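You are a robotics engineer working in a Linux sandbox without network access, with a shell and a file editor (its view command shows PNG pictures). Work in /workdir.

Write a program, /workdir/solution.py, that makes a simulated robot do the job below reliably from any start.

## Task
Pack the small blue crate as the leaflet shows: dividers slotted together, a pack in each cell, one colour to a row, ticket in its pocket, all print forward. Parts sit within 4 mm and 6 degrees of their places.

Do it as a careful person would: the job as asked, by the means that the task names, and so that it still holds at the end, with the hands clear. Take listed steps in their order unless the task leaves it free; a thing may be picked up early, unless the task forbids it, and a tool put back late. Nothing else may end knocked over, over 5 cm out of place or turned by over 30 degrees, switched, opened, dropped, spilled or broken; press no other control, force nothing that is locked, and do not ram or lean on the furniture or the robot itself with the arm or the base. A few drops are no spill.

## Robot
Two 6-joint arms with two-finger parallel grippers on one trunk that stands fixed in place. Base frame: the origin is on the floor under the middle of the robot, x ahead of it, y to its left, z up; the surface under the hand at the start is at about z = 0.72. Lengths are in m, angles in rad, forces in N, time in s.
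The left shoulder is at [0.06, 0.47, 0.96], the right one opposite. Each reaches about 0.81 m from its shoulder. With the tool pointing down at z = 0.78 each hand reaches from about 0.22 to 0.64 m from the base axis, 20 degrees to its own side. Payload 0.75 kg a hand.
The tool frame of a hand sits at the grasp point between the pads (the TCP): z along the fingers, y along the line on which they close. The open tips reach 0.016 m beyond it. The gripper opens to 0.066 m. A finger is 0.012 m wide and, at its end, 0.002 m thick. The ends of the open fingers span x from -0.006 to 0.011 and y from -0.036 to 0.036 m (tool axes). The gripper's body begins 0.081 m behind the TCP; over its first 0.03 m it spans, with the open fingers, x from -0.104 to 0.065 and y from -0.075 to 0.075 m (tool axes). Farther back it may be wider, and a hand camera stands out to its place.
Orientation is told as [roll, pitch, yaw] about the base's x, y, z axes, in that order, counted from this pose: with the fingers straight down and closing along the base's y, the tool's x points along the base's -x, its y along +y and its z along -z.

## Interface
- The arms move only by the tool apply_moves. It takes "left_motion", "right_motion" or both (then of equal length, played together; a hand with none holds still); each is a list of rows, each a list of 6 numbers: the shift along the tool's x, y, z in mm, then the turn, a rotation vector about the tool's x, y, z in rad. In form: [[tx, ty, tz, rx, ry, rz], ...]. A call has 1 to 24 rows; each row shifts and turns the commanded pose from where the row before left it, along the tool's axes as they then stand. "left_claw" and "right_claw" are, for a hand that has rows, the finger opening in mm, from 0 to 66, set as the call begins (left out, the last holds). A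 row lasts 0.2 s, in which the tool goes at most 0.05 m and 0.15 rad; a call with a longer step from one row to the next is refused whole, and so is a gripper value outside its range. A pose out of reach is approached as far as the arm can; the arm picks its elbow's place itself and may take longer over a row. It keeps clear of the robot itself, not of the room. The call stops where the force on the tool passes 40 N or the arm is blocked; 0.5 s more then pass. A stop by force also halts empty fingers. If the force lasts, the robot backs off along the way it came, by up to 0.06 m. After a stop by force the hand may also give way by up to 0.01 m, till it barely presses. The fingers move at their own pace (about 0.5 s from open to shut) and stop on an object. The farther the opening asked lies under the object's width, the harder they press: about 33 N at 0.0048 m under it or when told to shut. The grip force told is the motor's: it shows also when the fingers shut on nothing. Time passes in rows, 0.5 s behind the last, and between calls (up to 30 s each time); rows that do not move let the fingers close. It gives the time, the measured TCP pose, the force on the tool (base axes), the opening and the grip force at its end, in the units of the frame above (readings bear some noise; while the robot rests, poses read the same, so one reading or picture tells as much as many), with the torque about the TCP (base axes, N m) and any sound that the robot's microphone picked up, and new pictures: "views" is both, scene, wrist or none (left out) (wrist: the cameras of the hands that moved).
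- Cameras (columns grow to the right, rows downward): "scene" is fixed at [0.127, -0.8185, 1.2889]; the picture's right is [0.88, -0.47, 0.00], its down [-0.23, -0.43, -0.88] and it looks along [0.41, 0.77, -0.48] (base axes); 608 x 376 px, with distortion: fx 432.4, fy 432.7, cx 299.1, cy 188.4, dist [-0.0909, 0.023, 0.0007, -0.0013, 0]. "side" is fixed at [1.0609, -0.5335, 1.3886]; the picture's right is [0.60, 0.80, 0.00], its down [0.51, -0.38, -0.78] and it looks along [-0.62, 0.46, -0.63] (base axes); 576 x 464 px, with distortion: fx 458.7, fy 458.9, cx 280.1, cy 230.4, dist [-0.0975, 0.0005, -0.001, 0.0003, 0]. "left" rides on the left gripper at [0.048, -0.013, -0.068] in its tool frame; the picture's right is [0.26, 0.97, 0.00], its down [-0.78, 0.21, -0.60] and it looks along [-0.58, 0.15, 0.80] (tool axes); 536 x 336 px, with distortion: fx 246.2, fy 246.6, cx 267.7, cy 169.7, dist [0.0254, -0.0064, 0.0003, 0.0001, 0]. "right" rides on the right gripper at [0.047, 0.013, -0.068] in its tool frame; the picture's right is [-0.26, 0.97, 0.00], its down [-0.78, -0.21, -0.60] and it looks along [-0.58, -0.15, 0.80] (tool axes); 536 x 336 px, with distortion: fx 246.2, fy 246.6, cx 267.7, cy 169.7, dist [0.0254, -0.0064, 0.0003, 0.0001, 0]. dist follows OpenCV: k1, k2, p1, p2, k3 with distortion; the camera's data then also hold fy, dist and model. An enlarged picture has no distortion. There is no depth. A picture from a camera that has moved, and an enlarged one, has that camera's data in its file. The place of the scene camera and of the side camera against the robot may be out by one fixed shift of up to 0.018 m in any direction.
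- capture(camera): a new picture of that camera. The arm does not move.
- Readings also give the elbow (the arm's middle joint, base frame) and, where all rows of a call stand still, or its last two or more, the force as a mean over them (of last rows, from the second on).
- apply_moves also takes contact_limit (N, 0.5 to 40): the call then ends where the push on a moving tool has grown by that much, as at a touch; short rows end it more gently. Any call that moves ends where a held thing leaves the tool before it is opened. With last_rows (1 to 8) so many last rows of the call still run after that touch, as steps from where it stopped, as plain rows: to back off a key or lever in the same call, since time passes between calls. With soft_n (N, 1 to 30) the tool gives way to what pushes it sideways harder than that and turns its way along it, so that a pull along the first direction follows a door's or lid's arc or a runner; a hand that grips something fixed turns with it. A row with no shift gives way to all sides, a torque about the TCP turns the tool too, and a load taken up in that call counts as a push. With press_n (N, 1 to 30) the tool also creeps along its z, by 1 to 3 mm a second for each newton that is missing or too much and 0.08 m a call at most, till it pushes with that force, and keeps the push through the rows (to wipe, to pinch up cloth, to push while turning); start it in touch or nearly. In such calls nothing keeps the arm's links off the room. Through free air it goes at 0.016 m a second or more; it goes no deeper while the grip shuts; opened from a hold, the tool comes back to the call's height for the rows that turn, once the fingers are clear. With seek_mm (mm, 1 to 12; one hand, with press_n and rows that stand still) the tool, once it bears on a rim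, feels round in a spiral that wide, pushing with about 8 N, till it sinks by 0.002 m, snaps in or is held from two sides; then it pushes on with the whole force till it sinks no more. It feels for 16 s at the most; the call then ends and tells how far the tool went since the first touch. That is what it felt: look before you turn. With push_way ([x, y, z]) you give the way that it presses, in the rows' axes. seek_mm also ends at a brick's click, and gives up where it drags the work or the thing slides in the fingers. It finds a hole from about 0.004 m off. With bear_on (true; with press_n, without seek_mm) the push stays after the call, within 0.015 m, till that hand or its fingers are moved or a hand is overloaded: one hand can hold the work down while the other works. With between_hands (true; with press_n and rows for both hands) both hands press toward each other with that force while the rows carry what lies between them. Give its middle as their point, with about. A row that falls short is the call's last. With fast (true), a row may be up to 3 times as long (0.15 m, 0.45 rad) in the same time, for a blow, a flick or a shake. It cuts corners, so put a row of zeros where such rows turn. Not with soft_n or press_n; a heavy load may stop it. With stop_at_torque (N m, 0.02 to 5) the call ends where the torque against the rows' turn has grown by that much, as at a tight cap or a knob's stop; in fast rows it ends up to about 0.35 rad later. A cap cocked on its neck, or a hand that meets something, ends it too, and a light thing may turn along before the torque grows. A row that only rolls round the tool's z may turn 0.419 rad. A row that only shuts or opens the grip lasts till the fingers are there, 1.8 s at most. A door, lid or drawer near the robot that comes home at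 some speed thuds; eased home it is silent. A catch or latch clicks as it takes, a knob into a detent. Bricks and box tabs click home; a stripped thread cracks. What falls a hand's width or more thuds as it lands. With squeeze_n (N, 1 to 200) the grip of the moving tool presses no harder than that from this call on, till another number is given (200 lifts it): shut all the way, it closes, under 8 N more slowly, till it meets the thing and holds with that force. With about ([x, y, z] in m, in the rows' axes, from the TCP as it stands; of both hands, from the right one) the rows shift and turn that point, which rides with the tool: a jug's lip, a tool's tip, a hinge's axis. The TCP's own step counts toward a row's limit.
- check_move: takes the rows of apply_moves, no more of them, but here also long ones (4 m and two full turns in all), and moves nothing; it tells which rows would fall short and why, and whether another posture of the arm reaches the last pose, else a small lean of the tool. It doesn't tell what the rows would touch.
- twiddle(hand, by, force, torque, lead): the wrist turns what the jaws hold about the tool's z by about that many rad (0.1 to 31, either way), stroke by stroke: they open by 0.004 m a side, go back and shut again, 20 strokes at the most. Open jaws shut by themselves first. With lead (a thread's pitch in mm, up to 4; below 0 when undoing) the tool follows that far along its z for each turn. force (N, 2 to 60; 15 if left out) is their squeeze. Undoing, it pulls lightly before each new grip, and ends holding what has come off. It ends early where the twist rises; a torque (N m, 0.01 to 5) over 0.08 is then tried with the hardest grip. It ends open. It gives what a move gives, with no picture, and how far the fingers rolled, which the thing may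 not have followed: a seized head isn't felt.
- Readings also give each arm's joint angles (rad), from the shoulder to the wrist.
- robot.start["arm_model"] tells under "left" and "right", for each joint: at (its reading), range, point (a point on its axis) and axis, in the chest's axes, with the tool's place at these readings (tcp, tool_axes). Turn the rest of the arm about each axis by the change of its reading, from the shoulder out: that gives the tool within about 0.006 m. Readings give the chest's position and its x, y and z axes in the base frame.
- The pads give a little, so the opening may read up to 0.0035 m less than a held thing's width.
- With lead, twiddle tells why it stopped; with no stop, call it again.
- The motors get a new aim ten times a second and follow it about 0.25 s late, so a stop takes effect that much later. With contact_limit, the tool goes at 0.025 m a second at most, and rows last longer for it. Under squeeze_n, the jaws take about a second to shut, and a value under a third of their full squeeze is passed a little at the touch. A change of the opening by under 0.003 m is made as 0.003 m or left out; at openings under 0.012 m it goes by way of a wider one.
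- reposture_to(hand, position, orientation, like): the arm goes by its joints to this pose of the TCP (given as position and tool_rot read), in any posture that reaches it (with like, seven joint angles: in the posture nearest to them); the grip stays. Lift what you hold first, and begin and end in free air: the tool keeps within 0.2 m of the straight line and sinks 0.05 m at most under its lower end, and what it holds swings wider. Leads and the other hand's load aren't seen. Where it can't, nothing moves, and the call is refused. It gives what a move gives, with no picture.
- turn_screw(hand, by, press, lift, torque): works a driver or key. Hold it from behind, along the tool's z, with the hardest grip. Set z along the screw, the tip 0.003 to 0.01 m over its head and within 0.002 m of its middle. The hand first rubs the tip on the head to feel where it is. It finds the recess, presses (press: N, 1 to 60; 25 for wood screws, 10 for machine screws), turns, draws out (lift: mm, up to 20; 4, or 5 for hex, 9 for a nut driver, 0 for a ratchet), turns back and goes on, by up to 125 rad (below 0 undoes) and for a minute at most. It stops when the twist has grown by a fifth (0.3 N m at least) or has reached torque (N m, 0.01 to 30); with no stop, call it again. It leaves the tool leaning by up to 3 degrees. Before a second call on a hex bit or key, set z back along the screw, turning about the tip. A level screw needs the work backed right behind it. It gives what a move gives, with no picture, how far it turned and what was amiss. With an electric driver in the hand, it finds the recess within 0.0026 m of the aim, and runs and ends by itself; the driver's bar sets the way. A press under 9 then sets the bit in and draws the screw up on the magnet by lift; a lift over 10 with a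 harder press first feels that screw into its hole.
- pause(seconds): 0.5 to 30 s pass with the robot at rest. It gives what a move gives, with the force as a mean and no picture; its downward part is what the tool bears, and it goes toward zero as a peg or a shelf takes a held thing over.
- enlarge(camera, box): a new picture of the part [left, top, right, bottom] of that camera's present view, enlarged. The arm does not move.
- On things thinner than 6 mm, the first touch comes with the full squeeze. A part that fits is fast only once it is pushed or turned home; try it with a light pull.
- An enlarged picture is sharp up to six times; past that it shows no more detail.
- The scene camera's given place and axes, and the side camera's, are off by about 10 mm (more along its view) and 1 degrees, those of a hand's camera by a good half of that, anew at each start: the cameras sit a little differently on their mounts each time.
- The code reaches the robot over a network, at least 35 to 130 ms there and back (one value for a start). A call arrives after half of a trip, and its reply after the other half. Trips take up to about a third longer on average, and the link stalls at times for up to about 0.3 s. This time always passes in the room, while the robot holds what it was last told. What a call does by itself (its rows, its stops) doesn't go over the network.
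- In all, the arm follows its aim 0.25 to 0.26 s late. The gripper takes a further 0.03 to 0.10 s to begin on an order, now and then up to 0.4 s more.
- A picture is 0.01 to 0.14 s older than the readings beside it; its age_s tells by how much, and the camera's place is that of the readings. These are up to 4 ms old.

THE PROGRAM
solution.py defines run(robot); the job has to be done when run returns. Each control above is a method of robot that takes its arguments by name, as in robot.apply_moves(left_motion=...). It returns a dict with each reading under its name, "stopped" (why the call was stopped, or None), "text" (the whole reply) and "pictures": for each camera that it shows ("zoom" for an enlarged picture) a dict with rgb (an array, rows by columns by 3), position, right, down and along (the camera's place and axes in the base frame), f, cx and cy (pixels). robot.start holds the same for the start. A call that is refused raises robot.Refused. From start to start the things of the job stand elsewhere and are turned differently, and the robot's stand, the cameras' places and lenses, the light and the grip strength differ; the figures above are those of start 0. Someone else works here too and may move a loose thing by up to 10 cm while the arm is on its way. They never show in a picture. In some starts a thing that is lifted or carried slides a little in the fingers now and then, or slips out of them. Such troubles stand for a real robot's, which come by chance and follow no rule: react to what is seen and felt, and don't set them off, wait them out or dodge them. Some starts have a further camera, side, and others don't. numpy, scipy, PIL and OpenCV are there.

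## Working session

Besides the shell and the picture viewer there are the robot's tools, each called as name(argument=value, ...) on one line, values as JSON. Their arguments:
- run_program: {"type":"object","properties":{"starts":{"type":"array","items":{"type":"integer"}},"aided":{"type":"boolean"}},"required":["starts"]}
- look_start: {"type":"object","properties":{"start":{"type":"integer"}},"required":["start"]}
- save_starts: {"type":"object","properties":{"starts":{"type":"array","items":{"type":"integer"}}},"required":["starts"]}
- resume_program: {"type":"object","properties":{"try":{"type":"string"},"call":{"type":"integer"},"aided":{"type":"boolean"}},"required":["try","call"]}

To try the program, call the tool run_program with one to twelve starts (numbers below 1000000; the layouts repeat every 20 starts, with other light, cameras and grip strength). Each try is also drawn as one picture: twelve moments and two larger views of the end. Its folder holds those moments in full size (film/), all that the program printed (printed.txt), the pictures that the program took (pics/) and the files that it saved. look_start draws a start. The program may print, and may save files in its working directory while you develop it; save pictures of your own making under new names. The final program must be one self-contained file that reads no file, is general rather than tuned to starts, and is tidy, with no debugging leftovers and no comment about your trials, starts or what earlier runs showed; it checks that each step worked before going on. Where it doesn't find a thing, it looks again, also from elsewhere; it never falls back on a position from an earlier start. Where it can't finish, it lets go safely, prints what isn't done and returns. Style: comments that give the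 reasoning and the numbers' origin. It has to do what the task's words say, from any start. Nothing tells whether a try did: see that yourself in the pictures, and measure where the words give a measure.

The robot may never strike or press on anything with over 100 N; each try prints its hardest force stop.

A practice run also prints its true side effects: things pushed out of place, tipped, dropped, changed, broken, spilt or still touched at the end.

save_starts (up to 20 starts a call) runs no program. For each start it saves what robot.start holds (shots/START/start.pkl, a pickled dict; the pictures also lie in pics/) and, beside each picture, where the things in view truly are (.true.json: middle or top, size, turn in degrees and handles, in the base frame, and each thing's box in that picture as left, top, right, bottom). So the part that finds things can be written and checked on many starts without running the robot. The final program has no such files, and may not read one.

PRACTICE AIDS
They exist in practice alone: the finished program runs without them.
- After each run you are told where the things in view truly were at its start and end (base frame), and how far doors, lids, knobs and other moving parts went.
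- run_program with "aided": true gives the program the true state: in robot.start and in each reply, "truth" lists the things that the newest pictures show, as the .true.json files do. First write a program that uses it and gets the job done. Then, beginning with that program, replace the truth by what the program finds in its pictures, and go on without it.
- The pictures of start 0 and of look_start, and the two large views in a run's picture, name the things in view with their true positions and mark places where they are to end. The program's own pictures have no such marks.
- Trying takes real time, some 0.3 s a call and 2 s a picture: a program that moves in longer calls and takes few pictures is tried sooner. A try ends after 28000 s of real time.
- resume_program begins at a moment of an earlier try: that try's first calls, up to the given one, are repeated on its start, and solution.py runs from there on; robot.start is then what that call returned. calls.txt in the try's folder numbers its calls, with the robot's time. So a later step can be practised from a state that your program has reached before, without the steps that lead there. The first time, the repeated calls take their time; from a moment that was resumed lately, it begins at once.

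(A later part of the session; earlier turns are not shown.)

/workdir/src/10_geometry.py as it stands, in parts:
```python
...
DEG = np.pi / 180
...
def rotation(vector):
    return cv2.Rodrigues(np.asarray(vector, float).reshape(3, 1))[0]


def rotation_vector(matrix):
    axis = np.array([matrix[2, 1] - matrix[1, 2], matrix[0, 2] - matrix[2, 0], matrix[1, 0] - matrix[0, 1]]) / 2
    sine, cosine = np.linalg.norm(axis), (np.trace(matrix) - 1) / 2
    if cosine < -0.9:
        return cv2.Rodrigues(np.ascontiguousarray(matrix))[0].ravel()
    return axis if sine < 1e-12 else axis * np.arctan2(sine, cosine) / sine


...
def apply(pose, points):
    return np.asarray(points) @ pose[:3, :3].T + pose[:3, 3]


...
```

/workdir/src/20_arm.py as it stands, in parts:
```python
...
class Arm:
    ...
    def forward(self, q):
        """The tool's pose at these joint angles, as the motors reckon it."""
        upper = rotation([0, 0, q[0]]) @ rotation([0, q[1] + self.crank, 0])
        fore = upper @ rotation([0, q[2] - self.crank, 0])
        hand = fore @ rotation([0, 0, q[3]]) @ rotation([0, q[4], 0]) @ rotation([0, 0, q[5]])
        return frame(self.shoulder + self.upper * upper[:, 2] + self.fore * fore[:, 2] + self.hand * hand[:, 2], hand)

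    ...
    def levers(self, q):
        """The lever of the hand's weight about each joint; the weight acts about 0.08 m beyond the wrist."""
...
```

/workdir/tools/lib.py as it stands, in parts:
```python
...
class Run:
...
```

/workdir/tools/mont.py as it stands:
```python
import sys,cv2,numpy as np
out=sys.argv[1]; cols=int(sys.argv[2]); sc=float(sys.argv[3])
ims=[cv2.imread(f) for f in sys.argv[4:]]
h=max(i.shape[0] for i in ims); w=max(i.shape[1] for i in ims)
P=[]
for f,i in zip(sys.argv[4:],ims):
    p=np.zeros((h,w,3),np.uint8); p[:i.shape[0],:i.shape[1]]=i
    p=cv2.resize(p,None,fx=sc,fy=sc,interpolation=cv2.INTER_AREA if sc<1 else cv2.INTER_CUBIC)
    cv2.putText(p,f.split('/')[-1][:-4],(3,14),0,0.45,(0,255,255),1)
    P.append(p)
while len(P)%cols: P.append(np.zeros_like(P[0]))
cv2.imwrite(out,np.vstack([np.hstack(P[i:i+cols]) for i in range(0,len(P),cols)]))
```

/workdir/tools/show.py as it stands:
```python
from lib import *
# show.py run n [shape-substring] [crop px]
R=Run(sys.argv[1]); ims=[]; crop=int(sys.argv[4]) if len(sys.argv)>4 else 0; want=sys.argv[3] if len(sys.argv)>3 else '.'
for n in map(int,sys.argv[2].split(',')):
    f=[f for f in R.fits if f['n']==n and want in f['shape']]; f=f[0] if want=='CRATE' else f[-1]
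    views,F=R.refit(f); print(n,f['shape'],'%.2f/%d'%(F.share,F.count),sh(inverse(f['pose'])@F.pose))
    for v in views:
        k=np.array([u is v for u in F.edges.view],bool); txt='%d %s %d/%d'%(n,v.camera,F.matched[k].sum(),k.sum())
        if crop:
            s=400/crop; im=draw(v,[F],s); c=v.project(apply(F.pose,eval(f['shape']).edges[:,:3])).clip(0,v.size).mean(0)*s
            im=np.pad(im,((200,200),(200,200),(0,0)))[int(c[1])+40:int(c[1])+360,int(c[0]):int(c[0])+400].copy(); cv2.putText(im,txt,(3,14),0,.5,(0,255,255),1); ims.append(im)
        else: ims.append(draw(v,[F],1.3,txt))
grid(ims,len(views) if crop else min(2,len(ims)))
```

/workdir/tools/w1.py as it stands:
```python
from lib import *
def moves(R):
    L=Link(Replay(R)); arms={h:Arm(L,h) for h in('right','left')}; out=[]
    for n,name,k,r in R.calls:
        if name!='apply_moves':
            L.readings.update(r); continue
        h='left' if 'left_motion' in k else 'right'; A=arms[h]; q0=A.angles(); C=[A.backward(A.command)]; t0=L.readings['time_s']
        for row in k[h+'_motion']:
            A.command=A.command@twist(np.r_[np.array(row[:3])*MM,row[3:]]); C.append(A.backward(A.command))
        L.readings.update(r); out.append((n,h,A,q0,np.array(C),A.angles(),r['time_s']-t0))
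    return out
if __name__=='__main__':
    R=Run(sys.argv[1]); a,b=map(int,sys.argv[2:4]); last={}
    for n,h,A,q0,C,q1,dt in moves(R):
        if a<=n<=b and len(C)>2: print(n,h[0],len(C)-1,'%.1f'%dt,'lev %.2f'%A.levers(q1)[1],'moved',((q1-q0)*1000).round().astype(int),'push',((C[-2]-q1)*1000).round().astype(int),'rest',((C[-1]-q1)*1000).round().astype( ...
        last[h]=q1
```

run_program(starts=[100,101,102,104,107,108])

```text
start 100: the program ran to its end; ended at 772 s after 444 calls; force stops 0; side effects: green pack is still touched; picture: runs/013_start100/film.png
truly, at the start (base frame, m): small crate middle [0.526, -0.099, 0.764], turned -92.0 degrees; long divider middle [0.517, -0.31, 0.765], turned 8.0 degrees; short divider middle [0.528, -0.389, 0.765], turned 8.0 degrees; long divider middle [0.522, -0.349, 0.765], turned 8.0 degrees; short divider middle [0.533, -0.429, 0.765], turned 8.0 degrees; order ticket middle [0.539, -0.469, 0.766], turned 8.0 degrees; garlic pack middle [0.439, 0.251, 0.794], turned -78.0 degrees; garlic pack middle [0.54, 0.165, 0.794], turned -76.0 degrees; garlic pack middle [0.338, 0.336, 0.794], turned -79.0 degrees; salted pack middle [0.49, 0.373, 0.794], turned -73.0 degrees; salted pack middle [0.388, 0.128, 0.794], turned -75.0 degrees; salted pack middle [0.414, 0.355, 0.794], turned -76.0 degrees; chilli pack middle [0.363, 0.232, 0.794], turned -73.0 degrees; chilli pack middle [0.464, 0.147, 0.794], turned -79.0 degrees; chilli pack middle [0.515, 0.269, 0.794], turned -75.0 degrees; flavour tray middle [0.439, 0.251, 0.727], turned -76.0 degrees
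truly, at the end (base frame, m): small crate middle [0.527, -0.097, 0.764], turned -91.0 degrees; long divider middle [0.506, -0.097, 0.761], turned -92.0 degrees; short divider middle [0.53, -0.143, 0.761], turned 179.0 degrees; long divider middle [0.557, -0.097, 0.761], turned -91.0 degrees; short divider middle [0.532, -0.051, 0.761], turned 179.0 degrees; order ticket middle [0.539, -0.47, 0.766], turned 8.0 degrees; garlic pack middle [0.583, -0.009, 0.879], turned -91.0 degrees; garlic pack middle [0.54, 0.165, 0.794], turned -76.0 degrees; garlic pack middle [0.338, 0.336, 0.794], turned -79.0 degrees; salted pack middle [0.49, 0.373, 0.794], turned -73.0 degrees; salted pack middle [0.388, 0.128, 0.794], turned -75.0 degrees; salted pack middle [0.414, 0.355, 0.794], turned -76.0 degrees; chilli pack middle [0.363, 0.232, 0.794], turned -73.0 degrees; chilli pack middle [0.464, 0.147, 0.794], turned -79.0 degrees; chilli pack middle [0.515, 0.269, 0.794], turned -75.0 degrees; crating leaflet middle [0.785, -0.281, 0.853], turned -88.0 degrees
truly, parts that move: bench scale tare button slides from 0 (shut) to 2 (open) mm: -0 at the start, -0 to -0 on the way, -0 at the end
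<run_path>.Trouble: a green pack does not go in

start 101: the program ran to its end; ended at 1318 s after 808 calls; force stops 1, the hardest at 46 N; side effects: crate ticket is still touched; picture: runs/013_start101/film.png
truly, at the start (base frame, m): small crate middle [0.419, -0.106, 0.764], turned -9.0 degrees; long divider middle [0.453, -0.311, 0.765], turned 19.0 degrees; short divider middle [0.48, -0.387, 0.765], turned 19.0 degrees; long divider middle [0.467, -0.349, 0.765], turned 19.0 degrees; short divider middle [0.493, -0.424, 0.765], turned 19.0 degrees; order ticket middle [0.507, -0.463, 0.766], turned 19.0 degrees; garlic pack middle [0.396, 0.26, 0.794], turned -82.0 degrees; garlic pack middle [0.49, 0.167, 0.794], turned -81.0 degrees; garlic pack middle [0.301, 0.352, 0.794], turned -84.0 degrees; salted pack middle [0.455, 0.378, 0.794], turned -78.0 degrees; salted pack middle [0.336, 0.141, 0.794], turned -79.0 degrees; salted pack middle [0.378, 0.365, 0.794], turned -81.0 degrees; chilli pack middle [0.319, 0.247, 0.794], turned -78.0 degrees; chilli pack middle [0.413, 0.154, 0.794], turned -84.0 degrees; chilli pack middle [0.473, 0.272, 0.794], turned -79.0 degrees; flavour tray middle [0.396, 0.26, 0.727], turned -81.0 degrees
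truly, at the end (base frame, m): small crate middle [0.419, -0.108, 0.764], turned -8.0 degrees; long divider middle [0.416, -0.129, 0.761], turned -8.0 degrees; short divider middle [0.374, -0.097, 0.761], turned 82.0 degrees; long divider middle [0.423, -0.079, 0.761], turned -8.0 degrees; short divider middle [0.466, -0.11, 0.761], turned 82.0 degrees; order ticket middle [0.408, -0.189, 0.796], turned -9.0 degrees; garlic pack middle [0.518, -0.067, 0.794], turned -9.0 degrees; garlic pack middle [0.426, -0.053, 0.794], turned -9.0 degrees; garlic pack middle [0.337, -0.039, 0.794], turned -8.0 degrees; salted pack middle [0.329, -0.091, 0.794], turned -9.0 degrees; salted pack middle [0.51, -0.117, 0.794], turned -9.0 degrees; salted pack middle [0.42, -0.103, 0.794], turned -8.0 degrees; chilli pack middle [0.504, -0.166, 0.794], turned -8.0 degrees; chilli pack middle [0.411, -0.154, 0.794], turned -9.0 degrees; chilli pack middle [0.321, -0.14, 0.794], turned -9.0 degrees; divider stand middle [0.481, -0.388, 0.734], turned -71.0 degrees
truly, parts that move: bench scale power button slides from 0 (shut) to 2 (open) mm: -0 at the start, -0 to -0 on the way, -0 at the end; bench scale tare button slides from 0 (shut) to 2 (open) mm: -0 at the start, -0 to -0 on the way, -0 at the end
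<run_path>.Stopped: the right arm was stopped: stopped in row 3 (right hand): the force on the tool passed its limit at 46 N (the readings are from after the stop); the commanded pose is now the measured one
[808] STOPPED stopped in row 3 (right hand): the force on the tool passed its limit at 46 N (the readings are from after the stop); the commanded pose

start 102: the program ran to its end; ended at 1149 s after 726 calls; force stops 1, the hardest at 46 N; side effects: crate ticket is still touched; picture: runs/013_start102/film.png
truly, at the start (base frame, m): small crate middle [0.424, -0.075, 0.764], turned -25.0 degrees; long divider middle [0.465, -0.267, 0.765], turned 9.0 degrees; short divider middle [0.477, -0.346, 0.765], turned 9.0 degrees; long divider middle [0.471, -0.307, 0.765], turned 9.0 degrees; short divider middle [0.483, -0.386, 0.765], turned 9.0 degrees; order ticket middle [0.49, -0.426, 0.766], turned 9.0 degrees; garlic pack middle [0.394, 0.276, 0.794], turned -85.0 degrees; garlic pack middle [0.484, 0.179, 0.794], turned -83.0 degrees; garlic pack middle [0.304, 0.373, 0.794], turned -86.0 degrees; salted pack middle [0.459, 0.391, 0.794], turned -80.0 degrees; salted pack middle [0.329, 0.161, 0.794], turned -82.0 degrees; salted pack middle [0.382, 0.382, 0.794], turned -83.0 degrees; chilli pack middle [0.317, 0.267, 0.794], turned -80.0 degrees; chilli pack middle [0.406, 0.17, 0.794], turned -86.0 degrees; chilli pack middle [0.471, 0.285, 0.794], turned -82.0 degrees; flavour tray middle [0.394, 0.276, 0.727], turned -83.0 degrees
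truly, at the end (base frame, m): small crate middle [0.424, -0.077, 0.764], turned -26.0 degrees; long divider middle [0.437, -0.05, 0.761], turned -26.0 degrees; short divider middle [0.467, -0.093, 0.761], turned -116.0 degrees; long divider middle [0.415, -0.096, 0.761], turned -26.0 degrees; short divider middle [0.385, -0.054, 0.761], turned 64.0 degrees; order ticket middle [0.388, -0.151, 0.796], turned -26.0 degrees; garlic pack middle [0.45, -0.027, 0.794], turned -26.0 degrees; garlic pack middle [0.367, 0.013, 0.794], turned -25.0 degrees; garlic pack middle [0.531, -0.066, 0.794], turned -26.0 degrees; salted pack middle [0.344, -0.032, 0.794], turned -26.0 degrees; salted pack middle [0.508, -0.113, 0.794], turned -26.0 degrees; salted pack middle [0.426, -0.074, 0.794], turned -27.0 degrees; chilli pack middle [0.488, -0.157, 0.794], turned -26.0 degrees; chilli pack middle [0.404, -0.118, 0.794], turned -26.0 degrees; chilli pack middle [0.321, -0.078, 0.794], turned -26.0 degrees; divider stand middle [0.478, -0.347, 0.734], turned -81.0 degrees
truly, parts that move: bench scale tare button slides from 0 (shut) to 2 (open) mm: -0 at the start, -0 to -0 on the way, -0 at the end; bench scale power button slides from 0 (shut) to 2 (open) mm: -0 at the start, -0 to -0 on the way, -0 at the end
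<run_path>.Stopped: the right arm was stopped: stopped in row 7 (right hand): the force on the tool passed its limit at 46 N (the readings are from after the stop); the commanded pose is now the measured one
[726] STOPPED stopped in row 7 (right hand): the force on the tool passed its limit at 46 N (the readings are from after the stop); the commanded pose

start 104: the program ran to its end; ended at 51 s after 24 calls; force stops 0; side effects: none; picture: runs/013_start104/film.png
truly, at the start (base frame, m): small crate middle [0.428, -0.103, 0.764], turned -86.0 degrees; long divider middle [0.442, -0.318, 0.765], turned -2.0 degrees; short divider middle [0.438, -0.398, 0.765], turned -2.0 degrees; long divider middle [0.44, -0.358, 0.765], turned -2.0 degrees; short divider middle [0.437, -0.438, 0.765], turned -2.0 degrees; order ticket middle [0.435, -0.479, 0.766], turned -2.0 degrees; garlic pack middle [0.392, 0.241, 0.794], turned -83.0 degrees; garlic pack middle [0.484, 0.146, 0.794], turned -82.0 degrees; garlic pack middle [0.299, 0.336, 0.794], turned -85.0 degrees; salted pack middle [0.454, 0.358, 0.794], turned -79.0 degrees; salted pack middle [0.329, 0.124, 0.794], turned -80.0 degrees; salted pack middle [0.376, 0.347, 0.794], turned -82.0 degrees; chilli pack middle [0.314, 0.23, 0.794], turned -79.0 degrees; chilli pack middle [0.407, 0.135, 0.794], turned -85.0 degrees; chilli pack middle [0.469, 0.252, 0.794], turned -80.0 degrees; flavour tray middle [0.392, 0.241, 0.727], turned -82.0 degrees
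truly, at the end (base frame, m): small crate middle [0.428, -0.103, 0.764], turned -86.0 degrees; long divider middle [0.442, -0.318, 0.765], turned -2.0 degrees; short divider middle [0.438, -0.398, 0.765], turned -2.0 degrees; long divider middle [0.44, -0.358, 0.765], turned -2.0 degrees; short divider middle [0.437, -0.438, 0.765], turned -2.0 degrees; order ticket middle [0.435, -0.479, 0.766], turned -2.0 degrees; garlic pack middle [0.392, 0.241, 0.794], turned -83.0 degrees; garlic pack middle [0.484, 0.146, 0.794], turned -82.0 degrees; garlic pack middle [0.299, 0.336, 0.794], turned -85.0 degrees; salted pack middle [0.454, 0.358, 0.794], turned -79.0 degrees; salted pack middle [0.329, 0.124, 0.794], turned -80.0 degrees; salted pack middle [0.376, 0.347, 0.794], turned -82.0 degrees; chilli pack middle [0.314, 0.23, 0.794], turned -79.0 degrees; chilli pack middle [0.407, 0.135, 0.794], turned -85.0 degrees; chilli pack middle [0.469, 0.252, 0.794], turned -80.0 degrees; divider stand middle [0.438, -0.398, 0.734], turned -92.0 degrees
<run_path>.Stopped: the right arm was stopped: out of reach

start 107: the program ran to its end; ended at 770 s after 480 calls; force stops 0; side effects: green pack is still touched; picture: runs/013_start107/film.png
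truly, at the start (base frame, m): small crate middle [0.414, -0.116, 0.764], turned 18.0 degrees; long divider middle [0.434, -0.322, 0.765], turned 6.0 degrees; short divider middle [0.443, -0.402, 0.765], turned 6.0 degrees; long divider middle [0.439, -0.362, 0.765], turned 6.0 degrees; short divider middle [0.448, -0.441, 0.765], turned 6.0 degrees; order ticket middle [0.452, -0.482, 0.766], turned 6.0 degrees; garlic pack middle [0.392, 0.239, 0.794], turned -84.0 degrees; garlic pack middle [0.483, 0.144, 0.794], turned -82.0 degrees; garlic pack middle [0.3, 0.335, 0.794], turned -85.0 degrees; salted pack middle [0.455, 0.356, 0.794], turned -79.0 degrees; salted pack middle [0.328, 0.123, 0.794], turned -81.0 degrees; salted pack middle [0.377, 0.345, 0.794], turned -82.0 degrees; chilli pack middle [0.314, 0.229, 0.794], turned -79.0 degrees; chilli pack middle [0.406, 0.133, 0.794], turned -85.0 degrees; chilli pack middle [0.469, 0.25, 0.794], turned -81.0 degrees; flavour tray middle [0.392, 0.239, 0.727], turned -82.0 degrees
truly, at the end (base frame, m): small crate middle [0.419, -0.124, 0.764], turned 20.0 degrees; long divider middle [0.426, -0.144, 0.761], turned 21.0 degrees; short divider middle [0.375, -0.137, 0.761], turned 110.0 degrees; long divider middle [0.409, -0.096, 0.761], turned 21.0 degrees; short divider middle [0.461, -0.104, 0.761], turned -70.0 degrees; order ticket middle [0.452, -0.483, 0.766], turned 6.0 degrees; garlic pack middle [0.486, -0.039, 0.794], turned 21.0 degrees; garlic pack middle [0.314, -0.105, 0.846], turned 20.0 degrees; garlic pack middle [0.399, -0.072, 0.794], turned 21.0 degrees; salted pack middle [0.455, 0.356, 0.794], turned -79.0 degrees; salted pack middle [0.328, 0.123, 0.794], turned -81.0 degrees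; salted pack middle [0.377, 0.345, 0.794], turned -82.0 degrees; chilli pack middle [0.314, 0.229, 0.794], turned -79.0 degrees; chilli pack middle [0.406, 0.133, 0.794], turned -85.0 degrees; chilli pack middle [0.469, 0.25, 0.794], turned -81.0 degrees; divider stand middle [0.443, -0.402, 0.734], turned -84.0 degrees
truly, parts that move: bench scale power button slides from 0 (shut) to 2 (open) mm: -0 at the start, -0 to -0 on the way, -0 at the end; bench scale tare button slides from 0 (shut) to 2 (open) mm: -0 at the start, -0 to -0 on the way, -0 at the end
<run_path>.Missing: a green pack is not in the fingers 14 0.38 0.28/76
[480] MISSING a green pack is not in the fingers 14 0.38 0.28/76

start 108: the program ran to its end; ended at 1457 s after 876 calls; force stops 1, the hardest at 40 N; side effects: crate ticket is still touched; picture: runs/013_start108/film.png
truly, at the start (base frame, m): small crate middle [0.469, -0.1, 0.764], turned -89.0 degrees; long divider middle [0.448, -0.324, 0.765], turned -2.0 degrees; short divider middle [0.445, -0.404, 0.765], turned -2.0 degrees; long divider middle [0.447, -0.364, 0.765], turned -2.0 degrees; short divider middle [0.443, -0.444, 0.765], turned -2.0 degrees; order ticket middle [0.442, -0.485, 0.766], turned -2.0 degrees; garlic pack middle [0.393, 0.237, 0.794], turned -83.0 degrees; garlic pack middle [0.486, 0.144, 0.794], turned -81.0 degrees; garlic pack middle [0.299, 0.331, 0.794], turned -84.0 degrees; salted pack middle [0.453, 0.355, 0.794], turned -78.0 degrees; salted pack middle [0.332, 0.119, 0.794], turned -80.0 degrees; salted pack middle [0.376, 0.343, 0.794], turned -81.0 degrees; chilli pack middle [0.316, 0.225, 0.794], turned -78.0 degrees; chilli pack middle [0.409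, 0.132, 0.794], turned -84.0 degrees; chilli pack middle [0.47, 0.249, 0.794], turned -80.0 degrees; flavour tray middle [0.393, 0.237, 0.727], turned -81.0 degrees
truly, at the end (base frame, m): small crate middle [0.467, -0.1, 0.764], turned -89.0 degrees; long divider middle [0.446, -0.1, 0.761], turned 92.0 degrees; short divider middle [0.474, -0.145, 0.761], turned -179.0 degrees; long divider middle [0.497, -0.099, 0.761], turned -88.0 degrees; short divider middle [0.47, -0.055, 0.761], turned -178.0 degrees; order ticket middle [0.386, -0.103, 0.796], turned -88.0 degrees; garlic pack middle [0.518, -0.007, 0.794], turned -89.0 degrees; garlic pack middle [0.524, -0.098, 0.794], turned -89.0 degrees; garlic pack middle [0.524, -0.191, 0.794], turned -89.0 degrees; salted pack middle [0.472, -0.191, 0.794], turned -88.0 degrees; salted pack middle [0.472, -0.101, 0.794], turned -89.0 degrees; salted pack middle [0.47, -0.008, 0.794], turned -88.0 degrees; chilli pack middle [0.42, -0.101, 0.794], turned -88.0 degrees; chilli pack middle [0.418, -0.012, 0.794], turned -89.0 degrees; chilli pack middle [0.422, -0.195, 0.794], turned -88.0 degrees; divider stand middle [0.445, -0.406, 0.734], turned -92.0 degrees
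truly, parts that move: bench scale tare button slides from 0 (shut) to 2 (open) mm: -0 at the start, -0 to -0 on the way, -0 at the end; bench scale power button slides from 0 (shut) to 2 (open) mm: -0 at the start, -0 to -0 on the way, -0 at the end
<run_path>.Stopped: the right arm was stopped: stopped in row 8 (right hand): the force on the tool passed its limit at 40 N (the readings are from after the stop); the commanded pose is now the measured one
[876] STOPPED stopped in row 8 (right hand): the force on the tool passed its limit at 40 N (the readings are from after the stop); the commanded pose
```

```bash
cd /workdir; for s in 101 102 108; do echo == $s; grep -A12 "ticket right" runs/013_start$s/log.txt | grep '^\[' | cut -c1-130; done; echo; grep '^\[' runs/013_start100/log.txt | tail -19 | cut -c1-130; echo;  grep '^\[' runs/013_start107/log.txt | tail -12 | cut -c1-130; python - <<'E'
import pickle
D=pickle.load(open('/workdir/runs/013_start104/dbg.pkl','rb')); c=D['calls'][-1]; print(len(c[2]['right_motion'])); print([l for l in c[3]['text'].split('\n') if 'left' not in l][:9])
E
```

```text
== 101
[764] ticket right from 507.0 -464.6 726.4 0.0 0.0 19.1 to -0.0 -87.5 32.0 0.0 0.0 0.0 grip 0.0 0.0 76.0 0.0 180.0 0.0
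[767]    stands 0.5 -4.3 1.2 -0.0 -0.1 0.2 0.54 0.37/39
[776]    aloft grip -1.7 -0.1 1.3 -0.0 -0.2 -0.1 14 0.55 0.51/181
[782]    stage 0 0.3 0.1 0.2 0.1 0.1 0.0 | grip -1.4 0.1 1.3 -0.1 -0.3 0.1 2 0.74 0.63/191
[787]    stage 1 1.2 -0.9 -0.1 0.0 -0.1 0.0 | grip -1.5 0.2 0.8 0.1 -0.3 -0.0 2 0.76 0.40/81
[797]    stage 2 1.3 1.6 6.4 0.4 0.4 0.1 | grip -1.1 0.4 0.7 0.1 -1.3 0.2 14 0.84 0.51/46
[804]    stage 1 0.3 -0.3 -0.6 -0.4 -0.2 0.2 | grip -1.3 0.1 0.8 0.1 -1.0 0.1 2 0.76 0.44/78
[808] STOPPED stopped in row 3 (right hand): the force on the tool passed its limit at 46 N (the readings are from after the stop)
[808] Traceback (most recent call last):
== 102
[654] ticket right from 500.5 -420.6 730.4 0.0 0.1 9.3 to 0.0 -87.5 32.0 0.0 0.0 0.0 grip 0.0 0.0 76.0 0.0 180.0 0.0
[658]    stands 0.6 -3.3 0.8 -0.0 -0.1 0.2 0.73 0.21/35
[667]    aloft grip 0.9 -0.5 -0.7 0.3 0.1 0.0 2 0.73 0.55/209
[677]    stage 0 -0.1 -1.3 0.5 -0.3 0.0 -0.6 | grip 0.3 -0.0 -0.2 0.1 -0.0 -0.3 2 0.71 0.43/180
[682]    stage 0 0.2 -0.6 -0.5 0.0 0.1 0.5 | grip 0.9 0.1 -0.3 0.1 -0.1 0.1 2 0.75 0.47/185
[687]    stage 1 -0.4 -1.1 -0.0 -0.2 -0.6 0.3 | grip 0.7 -0.1 -1.0 -0.1 0.3 0.3 2 0.77 0.54/96
[697]    stage 2 -0.2 2.3 6.2 0.8 0.1 -0.0 | grip 0.4 0.2 -1.7 -0.0 0.0 0.3 2 0.81 0.46/79
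[707]    stage 1 1.1 -0.8 4.7 -0.1 -0.1 0.1 | grip 1.1 -0.0 -0.7 -0.1 0.0 0.5 2 0.73 0.49/104
[717]    stage 2 0.7 2.2 6.1 0.6 0.1 -0.0 | grip 0.8 0.2 -1.5 -0.0 -0.2 0.5 2 0.69 0.40/63
[725]    stage 1 1.2 0.8 -2.8 -0.3 -0.1 -0.1 | grip 0.8 0.0 -1.3 -0.0 -0.1 0.3 2 0.77 0.40/86
[726] STOPPED stopped in row 7 (right hand): the force on the tool passed its limit at 46 N (the readings are from after the stop)
[726] Traceback (most recent call last):
== 108
[757] ticket right from 438.4 -489.2 732.3 0.0 0.0 -3.0 to 0.0 -87.5 32.0 0.0 0.0 0.0 grip 0.0 0.0 76.0 0.0 180.0 0.0
[760]    stands 1.0 -3.3 1.2 0.0 -0.1 0.6 0.78 0.19/38
[770]    aloft grip 0.1 0.2 -2.9 0.1 -0.2 0.2 2 0.57 0.39/169
[780]    stage 0 0.3 -0.4 -6.9 -0.1 0.5 0.0 | grip 0.4 0.0 -9.4 -0.0 -0.9 0.3 2 0.70 0.45/185
[785]    stage 1 1.5 -0.0 -0.5 0.2 -0.1 -0.1 | grip 0.5 0.2 -9.7 -0.0 -0.9 0.2 2 0.74 0.44/109
[795]    stage 2 -1.3 3.3 6.4 0.4 -0.1 0.1 | grip 0.4 0.1 -8.9 -0.1 -0.5 0.2 2 0.57 0.31/68
[804]    stage 1 0.6 -0.0 -1.3 0.1 -0.0 -0.2 | grip 0.9 0.1 -8.9 0.1 -0.6 -0.0 2 0.66 0.36/94
[814]    stage 2 -1.9 1.7 6.8 0.3 0.7 0.0 | grip 0.6 0.0 -6.3 0.0 -0.8 0.0 14 0.58 0.24/68
[823]    stage 1 0.8 -1.1 -2.1 -0.4 -0.4 0.2 | grip 1.0 -0.0 -6.5 -0.0 -0.6 0.1 2 0.63 0.33/89
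[830]    stage 2 1.0 -0.0 6.8 0.2 -0.2 0.1 | grip 1.7 0.1 -2.8 -0.0 -0.0 0.1 14 0.66 0.20/69
[835]    stage 1 -0.6 -1.2 -2.7 -0.2 0.3 0.1 | grip 1.4 0.2 -3.1 -0.0 -0.4 0.1 14 0.59 0.29/72
[845]    stage 2 -1.2 0.8 6.8 0.3 -0.1 0.1 | grip 1.6 0.1 -0.9 -0.0 0.4 0.2 14 0.68 0.28/68
[855]    stage 1 0.8 -1.2 -3.9 -0.2 -0.5 0.2 | grip 2.0 0.2 -2.1 -0.0 0.6 0.1 14 0.66 0.22/74

[308]    rests -0.4 0.3 1.5 -0.1 0.0 0.0
[308] green pack right from 304.0 36.1 721.5 -0.1 0.1 -59.9 to -92.3 51.1 6.0 0.0 0.0 -0.0 grip 29.4 0.0 124.7 0.0 -132.0 0.0
[313]    stands -1.1 -0.6 -0.4 -0.1 0.1 0.0 0.98 0.95/79
[322]    aloft grip 1.1 1.2 -1.1 -0.0 0.7 0.4 2 0.67 0.31/154
[332]    stage 0 -5.7 -0.3 3.8 -0.2 2.8 -0.0 | grip 1.1 1.0 -1.3 -0.3 -2.2 0.4 7 0.69 0.31/146
[340]    stage 0 9.2 0.1 -0.1 0.3 -1.6 -0.1 | grip 5.9 1.6 1.5 0.1 -0.5 0.6 14 0.58 0.04/137
[350]    stage 0 -7.9 -10.1 -19.6 -2.8 -2.0 -0.0 | grip -6.8 0.9 -6.9 0.0 0.1 0.6 14 0.55 0.18/128
[357]    stage 0 3.9 0.1 -3.6 -0.4 2.5 -0.3 | grip 2.2 1.1 -2.4 -0.2 -2.4 0.3 7 0.71 0.37/141
[367]    stage 0 18.4 -2.7 -5.0 -0.3 -4.0 0.0 | grip 8.1 1.7 4.1 -0.0 1.2 0.6 14 0.53 0.13/136
[377]    stage 0 0.2 -0.9 5.2 -0.1 0.7 0.1 | grip 8.5 1.4 6.8 -0.0 0.6 0.4 14 0.59 0.09/133
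[387]    stage 0 2.9 -9.4 -15.1 -2.0 -1.2 0.5 | grip 9.2 1.9 3.3 -0.2 0.6 0.7 14 0.55 0.16/136
[397]    stage 0 1.6 -5.9 -8.9 -1.6 -0.4 -0.4 | grip 7.5 1.6 3.2 -0.1 0.1 0.4 14 0.58 0.04/130
[407]    stage 0 -2.6 -6.9 -15.5 -1.6 -0.1 -0.2 | grip 6.5 2.2 -2.5 -0.1 -0.8 0.3 14 0.57 0.14/135
[417]    stage 0 -2.6 -10.0 -10.7 -2.2 -3.7 0.4 | grip -5.8 1.6 -9.5 -0.0 1.6 0.5 14 0.50 0.13/125
[424]    stage 0 2.3 1.1 4.4 -0.1 3.8 0.0 | grip 0.5 0.8 -0.9 -0.3 -2.2 0.4 7 0.64 0.38/125
[430]    stage 0 -2.9 -1.0 -4.8 0.1 -2.0 -0.2 | grip -2.1 1.7 -8.1 0.2 -0.3 0.6 14 0.57 0.20/137
[436]    stage 0 4.2 -0.5 2.0 -0.4 1.5 0.2 | grip 0.9 1.2 -0.8 -0.2 -1.9 0.4 7 0.66 0.26/145
[444]    stage 0 12.3 0.1 -5.0 0.3 -2.2 0.2 | grip 8.2 1.8 2.5 0.0 0.3 0.6 14 0.57 0.04/134
[444] Traceback (most recent call last):

[433] green pack left from 488.5 149.0 726.5 0.0 -0.1 -81.2 to -102.5 175.8 0.0 0.0 0.0 58.7 grip 0.0 0.0 128.0 0.0 180.0 0.0
[437]    stands -1.1 0.9 0.7 -0.0 -0.0 0.5 0.90 0.74/72
[447]    aloft grip 1.3 -0.8 -2.3 -0.0 0.8 -0.2 14 0.66 0.05/67
[452]    stage 0 -3.3 -1.6 1.2 -0.1 1.3 0.2 | grip 1.1 -0.3 -0.8 -0.1 -0.6 -0.1 7 0.68 0.34/101
[456]    stands -0.5 -0.5 -0.3 0.1 -1.4 0.6 0.79 0.47/56
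[457]    rests -3.8 -2.0 1.9 0.0 -0.1 0.8
[457] green pack right from 269.3 7.9 721.9 0.1 -0.0 80.8 to -92.0 51.0 6.0 0.0 0.0 -0.0 grip 0.0 0.0 128.0 0.0 180.0 0.0
[462]    stands 1.0 0.4 -0.9 0.0 0.1 0.1 0.89 0.81/57
[470]    aloft grip 0.4 -0.2 0.2 0.1 0.2 0.1 14 0.53 0.37/96
[475]    stage 0 -0.8 -0.9 0.1 -0.0 0.1 0.0 | grip 0.5 -0.1 0.2 0.1 0.1 0.2 14 0.49 0.39/91
[480] MISSING a green pack is not in the fingers 14 0.38 0.28/76
[480] Traceback (most recent call last):
24
['time_s: 50.8', 'right_position: [0.3579, -0.227, 1.0256]', 'right_tool_rot: [-0.136, 0.314, -2.515]', 'right_contact_force: [-3.8, -2.6, -2.2]', 'right_moment: [0.04, 0.0, 0.05]', 'right_grip_width: 0.0659', 'right_grip_force: 0.1', 'right_joint angles: [0.611, -0.108, 0.0, 1.848, 0.161, 1.094, 3.051]', 'right_elbow: [0.0819, -0.4549, 1.2651]']
```

```bash
cd /workdir && python - <<'E'
import pickle
D=pickle.load(open('/workdir/runs/013_start104/dbg.pkl','rb')); c=D['calls'][-1]; print([l for l in c[3]['text'].split('\n') if 'reach' in l]); print(D['start']['arm_model']['right']['range'])
E
python tools/w1.py 013_start104 18 24; python tools/show.py 013_start100 332,340,350 . 190; cp v/a.png v/b.png;  python tools/show.py 013_start107 480 . 190; python tools/mont.py v/a.png 1 1 v/b.png v/a.png; python -c "
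import cv2; i=cv2.imread('/workdir/v/a.png'); cv2.imwrite('/workdir/v/a.png',i[:1280])"
```

```text
['right hand out of reach, approached as far as the arm can: row 7 (row 7: joint 6 at its end (1 is at the shoulder); short by 0.021 m and 0.105 rad)']
[[-3.05433, 3.05433], [-1.81514, 1.22173], [0.0, 0.0], [0.03491, 3.10669], [-3.05433, 3.05433], [-1.8326, 2.19911], [-3.05433, 3.05433]]
18 r 2 1.0 lev 0.51 moved [-1 -1  0  2  1  5] push [  1   7  -5  -8 -18   7] rest [  4 -14   1  -5 -13   4] creep [0 0 0 0 0 0]
20 r 10 2.6 lev 0.39 moved [ 293 -409  709 -591 -545  266] push [  1 -15  12 -16 -20  12] rest [ -2   3   6 -13 -15   9] creep [0 0 0 0 0 0]
22 r 19 4.5 lev 0.34 moved [-893 -204 -152 1084  533  122] push [  3   3   2  -1 -19   3] rest [  6 -15   8  -4 -24   0] creep [0 0 0 0 0 0]
24 r 24 2.0 lev 0.35 moved [ 498   42   36 -432    1  180] push [  688   886 -1142  -776   583  -108] rest [  685   864 -1136  -773   578  -105] creep [0 0 0 0 0 0]
332 GREEN.pinched 0.69/146 [6.27 0.17 0.17 0.1  0.22 0.06]
340 GREEN.pinched 0.48/115 [ 1.74  0.41  0.06  0.22 -0.15  0.02]
350 GREEN.pinched 0.46/110 [-0.96  0.38  0.18  0.19  0.5   0.17]
480 GREEN.pinched 0.22/47 [-5.7   0.15 -0.02  0.08 -0.1   0.11]
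```

View /workdir/v/a.png

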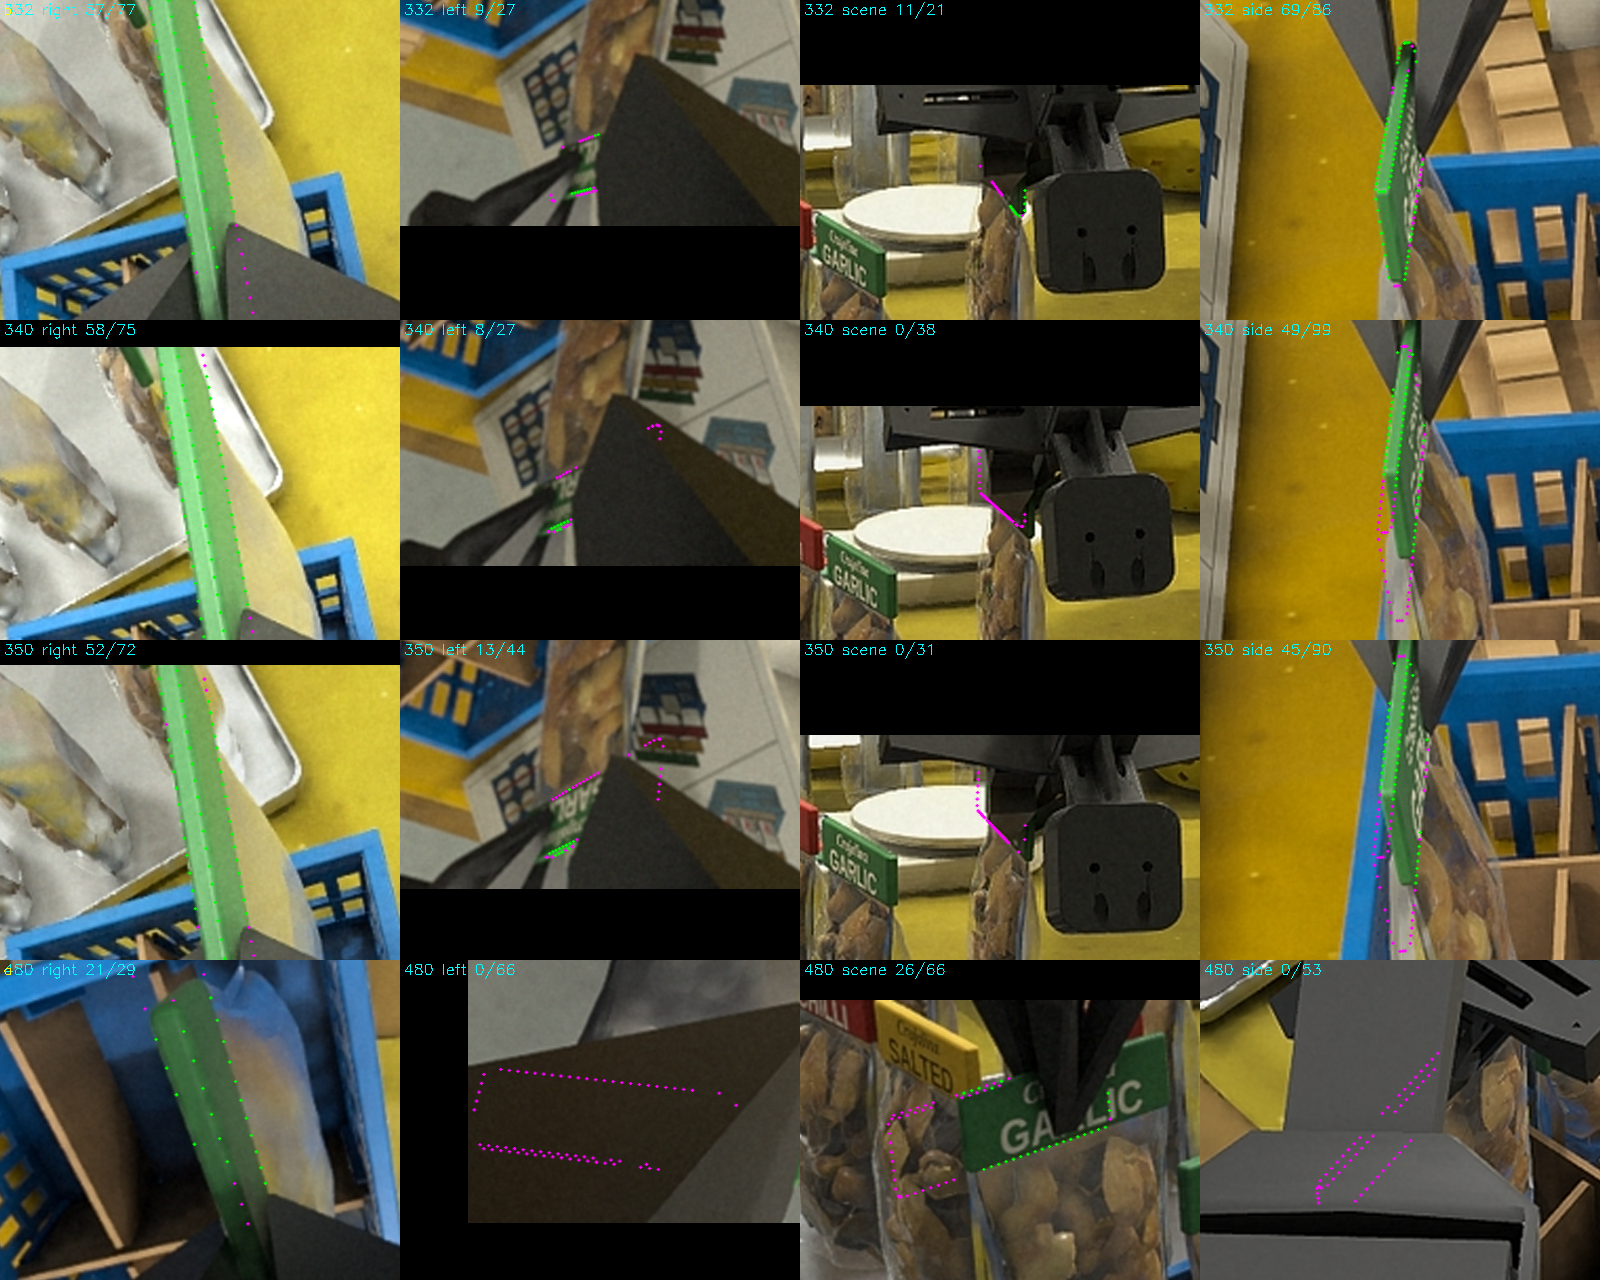

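```bash
cd /workdir && cat > tools/w5.py <<'E'
from w1 import *
for nm in sys.argv[1:]:
    R=Run(nm); M=moves(R)
    for side in('right','left'):
        X=[];Y=[];N=[];B=[];big=[];E=[]
        for n,h,A,q0,C,q1,dt in M[:-12]:
            if h!=side or n<70 or len(C)<7 or abs(C[-2]-C[-5]).max()>1e-6 or abs(C[-1]-C[0]).max()<1e-6: continue
            d=np.sign(np.round(C[-2]-C[-1],5)); d=np.where(abs(C[-6]-C[-7])>.012,np.sign(C[-6]-C[-7]),d) if len(C)>7 else d
            G=A.forward(C[-2]); P=A.forward(q1); Rz=rotation([0,0,q1[0]])
            w=lambda T:apply(T,[0,0,-A.hand])
            Y.append(np.r_[(w(P)-w(G))@Rz*1000,rotation_vector(P[:3,:3]@G[:3,:3].T)@Rz*1000]); X.append(np.r_[1,d,A.levers(q1)[1]-.45]); B.append(q1[2]-A.crank); big.append(abs(q1-q0).max()); E.append((q1-C[-2])*1000)
        X,Y,B,big,E=map(np.array,(X,Y,B,big,E)); w=np.ones(len(X))
        for i in range(6):
            c=np.linalg.lstsq(X*w[:,None],Y*w[:,None],rcond=None)[0]; r=Y-X@c; s=1.48*np.median(abs(r),0); w=(abs(r/s).max(1)<4)*1.
        print(nm,side,len(X),'kept',w.mean().round(2),'sd',s,'bend',np.percentile(B,[5,50]))
        print('   const',c[0],'d0>y %.1f d1>z %.1f d1>x %.1f d2>x %.1f d2>z %.1f d1>p %.1f d2>p %.1f d4>p %.1f d3>r %.1f d5>yaw %.1f'%(c[1,1],c[2,2],c[2,0],c[3,0],c[3,2],c[2,4],c[3,4],c[5,4],c[4,3],c[6,5]))
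        for lo,hi in((0,.03),(.03,.3),(.3,9)):
            k=(w[1:]*w[:-1]>0)&(big[1:]>lo)&(big[1:]<hi); print('   ',lo,k.sum(),'sd',r[1:][k].std(0).round(1),'auto',np.array([np.corrcoef(r[1:][k,j],r[:-1][k,j])[0,1] for j in range(6)]).round(1))
E
python tools/w5.py 013_start101 013_start102 013_start108 012_start12
```

```text
013_start101 right 156 kept 0.99 sd [1.6  1.06 2.68 3.06 3.99 3.  ] bend [0.39 1.01]
   const [ 3.79  0.33 -4.26  4.67 23.44 -0.7 ] d0>y -1.0 d1>z 10.8 d1>x -2.9 d2>x 0.5 d2>z 1.8 d1>p -21.3 d2>p -7.7 d4>p -4.4 d3>r -4.7 d5>yaw 2.9
    0 39 sd [1.4 0.9 2.4 2.8 3.6 2.7] auto [ 0.5  0.8  0.3 -0.   0.3  0. ]
    0.03 59 sd [1.3 1.1 2.4 2.6 3.9 3. ] auto [ 0.3  0.6 -0.1  0.4  0.1 -0.1]
    0.3 55 sd [1.8 1.1 2.6 3.7 4.  2.8] auto [ 0.2  0.4 -0.   0.1 -0.1 -0.2]
013_start101 left 108 kept 1.0 sd [1.65 0.92 3.17 2.92 3.67 3.01] bend [0.46 1.26]
   const [ 3.85 -0.07 -5.38  1.98 24.37 -2.42] d0>y -0.9 d1>z 9.6 d1>x -3.6 d2>x 0.1 d2>z 1.8 d1>p -19.9 d2>p -6.7 d4>p -3.9 d3>r -3.5 d5>yaw 5.1
    0 24 sd [1.7 0.8 3.2 2.7 3.7 2.7] auto [0.3 0.6 0.5 0.6 0.4 0.2]
    0.03 33 sd [1.6 0.7 3.  2.5 4.7 3.8] auto [ 0.2  0.5  0.   0.3  0.2 -0. ]
    0.3 50 sd [1.6 0.9 3.2 2.9 5.4 3.5] auto [-0.3  0.2 -0.2  0.2 -0.1  0. ]
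013_start102 right 115 kept 0.95 sd [1.92 0.77 1.72 3.27 3.72 3.24] bend [0.55 0.98]
   const [ 2.24 -0.62 -3.88  6.79 19.11  5.  ] d0>y -0.9 d1>z 9.4 d1>x -2.5 d2>x 0.6 d2>z 1.7 d1>p -18.3 d2>p -7.3 d4>p -4.2 d3>r -4.8 d5>yaw 3.7
    0 36 sd [1.7 0.9 2.3 3.3 4.7 3.2] auto [0.5 0.6 0.3 0.5 0.6 0.3]
    0.03 39 sd [1.3 0.6 1.6 2.9 3.6 2.5] auto [ 0.4  0.  -0.1  0.3  0.   0. ]
    0.3 31 sd [1.6 1.  1.9 4.5 3.3 2.7] auto [0.3 0.2 0.  0.3 0.1 0.3]
013_start102 left 120 kept 1.0 sd [1.63 1.05 3.91 3.37 6.39 3.26] bend [0.4  0.93]
   const [ 3.32 -0.95 -6.85  5.75 22.11 -2.14] d0>y -1.2 d1>z 10.5 d1>x -3.4 d2>x 0.7 d2>z 1.1 d1>p -19.1 d2>p -5.0 d4>p -1.7 d3>r -0.5 d5>yaw 5.2
    0 28 sd [1.7 0.8 2.9 2.4 4.9 2.3] auto [0.6 0.7 0.6 0.5 0.6 0.3]
    0.03 40 sd [1.1 0.7 3.  3.4 5.2 2.7] auto [0.2 0.5 0.1 0.6 0.1 0.1]
    0.3 51 sd [1.6 1.3 4.5 3.6 6.1 3.4] auto [ 0.1  0.2 -0.1  0.5 -0.1  0.2]
013_start108 right 192 kept 0.91 sd [1.49 1.29 2.88 3.96 4.82 3.02] bend [0.45 1.05]
   const [ 2.28  0.05 -4.99  4.03 23.68 -1.53] d0>y -1.2 d1>z 9.9 d1>x -2.8 d2>x 0.4 d2>z 2.0 d1>p -19.5 d2>p -6.4 d4>p -3.4 d3>r -3.7 d5>yaw 2.7
    0 49 sd [1.4 1.  2.5 3.1 5.1 2.4] auto [0.6 0.7 0.7 0.6 0.6 0. ]
    0.03 74 sd [1.7 0.9 2.6 3.2 4.2 3.1] auto [0.3 0.5 0.  0.6 0.2 0.5]
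    0.3 45 sd [1.5 1.3 3.7 3.3 4.6 3. ] auto [ 0.3  0.5  0.2  0.4 -0.  -0.1]
013_start108 left 97 kept 1.0 sd [1.45 1.09 2.41 2.77 4.2  3.13] bend [0.41 0.98]
   const [ 3.63  1.26 -6.26 -2.29 24.76 -2.79] d0>y -1.1 d1>z 9.4 d1>x -3.0 d2>x 0.3 d2>z 1.4 d1>p -18.3 d2>p -6.1 d4>p -2.1 d3>r -2.7 d5>yaw 3.3
    0 18 sd [1.6 1.1 2.3 2.9 3.3 2.8] auto [0.4 0.9 0.3 0.3 0.4 0.2]
    0.03 29 sd [1.1 1.1 2.  2.7 4.3 2.4] auto [ 0.6  0.7  0.1  0.1  0.1 -0.1]
    0.3 49 sd [1.5 0.9 3.1 2.6 4.7 2.7] auto [ 0.2  0.6  0.   0.2  0.1 -0.1]
012_start12 right 71 kept 0.97 sd [1.43 0.78 3.28 2.46 5.39 2.68] bend [0.82 1.16]
   const [ 1.42  0.1   0.47  2.73 13.04  1.25] d0>y -0.2 d1>z 9.1 d1>x -2.2 d2>x 0.3 d2>z 1.1 d1>p -19.0 d2>p -1.6 d4>p 0.1 d3>r -2.0 d5>yaw 1.6
    0 14 sd [1.4 0.8 2.8 2.8 4.7 1.8] auto [ 0.7  0.   0.4  0.6  0.3 -0.2]
    0.03 38 sd [1.6 0.8 2.2 2.  3.8 2.6] auto [ 0.3  0.3 -0.1  0.6 -0.1  0. ]
    0.3 15 sd [1.5 1.4 4.8 2.4 7.5 2.3] auto [-0.3  0.5 -0.   0.1  0.2  0.1]
012_start12 left 19 kept 0.79 sd [0.4  1.21 0.91 3.1  1.54 2.43] bend [1.32 1.65]
   const [ 4.05  2.35  0.96 -4.61 12.95  0.61] d0>y 0.4 d1>z 2.4 d1>x -3.1 d2>x 0.5 d2>z -0.6 d1>p -9.4 d2>p 0.6 d4>p 2.5 d3>r 1.0 d5>yaw 0.5
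    0 1 sd [0. 0. 0. 0. 0. 0.] auto [nan nan nan nan nan nan]
    0.03 3 sd [0.2 0.6 1.7 0.8 3.7 2.3] auto [-1.   0.  -1.   0.8 -1.  -0.8]
    0.3 7 sd [0.2 1.  0.7 3.9 1.2 2.1] auto [ 0.3 -0.2 -0.4 -0.3 -0.2 -0.2]
numpy/lib/_function_base_impl.py:3057: RuntimeWarning: Degrees of freedom <= 0 for slice
  c = cov(x, y, rowvar, dtype=dtype)
numpy/lib/_function_base_impl.py:2914: RuntimeWarning: divide by zero encountered in divide
  c *= np.true_divide(1, fact)
numpy/lib/_function_base_impl.py:2914: RuntimeWarning: invalid value encountered in multiply
  c *= np.true_divide(1, fact)
```

```bash
cd /workdir && cat > tools/legs.py <<'E'
from lib import *
import re
for nm in sys.argv[1:]:
  for d in sorted(glob.glob(f'/workdir/runs/*{nm}*')):
    out=[];cur=None
    for l in open(d+'/log.txt'):
        m=re.match(r'\[(\d+)\] (\w).* (left|right) from .* to (.*) grip (.*)',l)
        if m:
            g=np.array(m[5].split(),float); T=rotation(g[3:]*DEG); to=np.array(m[4].split(),float); cur=[f"{m[1]}{m[2]}{m[3][0].upper()}{-np.degrees(np.arcsin(T[2,0])):+.0f}{'s' if abs(g[0])>15 else ''}{'_' if to[2]<3 else ''}".replace('-0','').replace('+0',''),0,'']; out.append(cur)
        elif ' stage ' in l: cur[1]+=1
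        elif ' rests ' in l:
            r=np.array(l.split('rests')[1].split(),float); cur[2]='' if '_' in cur[0] or abs(r[:3]).max()<1.5 else '(%.1f,%.1f,%.1f)'%tuple(r[:3])
        elif ' shift ' in l: out.append(['SHIFT','',''])
        elif 'MISSING' in l or 'TROUBLE' in l or 'LOST' in l: out.append([l.strip()[:70],'',''])
    print(d.split('/')[-1],' '.join(f'{a}:{b}{c}' for a,b,c in out))
E
python tools/legs.py 013_start10[0127] 013_start108; grep -h -E "aloft|stage" runs/013_start108/log.txt | awk '{for(i=1;i<=NF;i++) if($i=="grip") print $1,$2,$(i+1),$(i+3),$(i+5)}' | awk '{if($2!="aloft" && (($3-a)^2+($4-b)^2+($5-c)^2>9)) print p, "->", $0; if($2=="aloft" && ($3^2+$4^2+$5^2>25)) print $0; a=$3;b=$4;c=$5;p=$0}'
```

```text
013_start100 78lR-12:7(-2.3,0.4,0.1) 146lR-12:6 204sR-24:3(3.5,-0.6,0.1) 246sR-12:3(3.0,-0.5,0.1) 284gL_:1 308gR-48s:14
013_start101 74lR:4 123lR:4 172sR:3(-1.8,-0.3,0.4) 210sR:3(1.8,-0.2,0.2) 249gL_:1 274gR+24:3 316gL+36:4(-1.7,0.4,0.3) 362gL+12:5 413yL_:2 443yR+12:3 480yL_:1 504yR:3 541yL+36:3 580rL_:1 602rR:3 641rL_:1 666rR:3 702rL_:1 725rR:3 764tR:4
013_start102 77lR+12:4 126lR:4 168sR-12:4 213sR:3(-2.5,-0.4,0.1) 248gL+48:3 290gL-24:3 331gL:3(1.6,0.6,0.4) 373yL_:1 396yR+24:4 441yL+24s:3(0.1,-1.5,0.4) 479yL+12:3 521rL_:1 543rR+12:3(0.9,1.5,0.2) 581rL+36s:3 618rL+24:3 654tR:8
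013_start107 76lR:6 127lR:6 181sR-12:5(-1.6,0.4,0.2) 229sR:9(-2.7,-0.2,0.2) 301gL_:1 325gR+24:3 363gL_:3 397gR:3 433gL_:1 457gR:1 [480] MISSING a green pack is not in the fingers 14 0.38 0.28/76:
013_start108 77lR-12:4 121lR:4 170sR-12:7(-3.1,-0.7,0.2) 228sR:3(2.8,0.4,0.1) 268gL+36s:3(-0.1,-1.9,0.2) 308gL_:1 333gR-24:3 376gL_:1 399gR:3 435yL+24s:4 479yR-36:3 516yL_:1 539yR:3 577rL+24:4(2.9,-0.5,0.3) 625rL_:1 648rR:3 689rL_:1 714rR:4(2.2,-1.1,0.3) 757tR:13
[138] aloft 9.6 4.1 -0.2
[183] aloft 7.9 -4.1 -1.2
[243] aloft 6.7 -2.6 -0.2
[389] aloft -0.5 -12.6 -1.1
[770] aloft 0.1 -2.9 -0.2 -> [780] stage 0.4 -9.4 -0.9
[823] stage 1.0 -6.5 -0.6 -> [830] stage 1.7 -2.8 -0.0
[855] stage 2.0 -2.1 0.6 -> [865] stage 1.9 2.0 0.3
```

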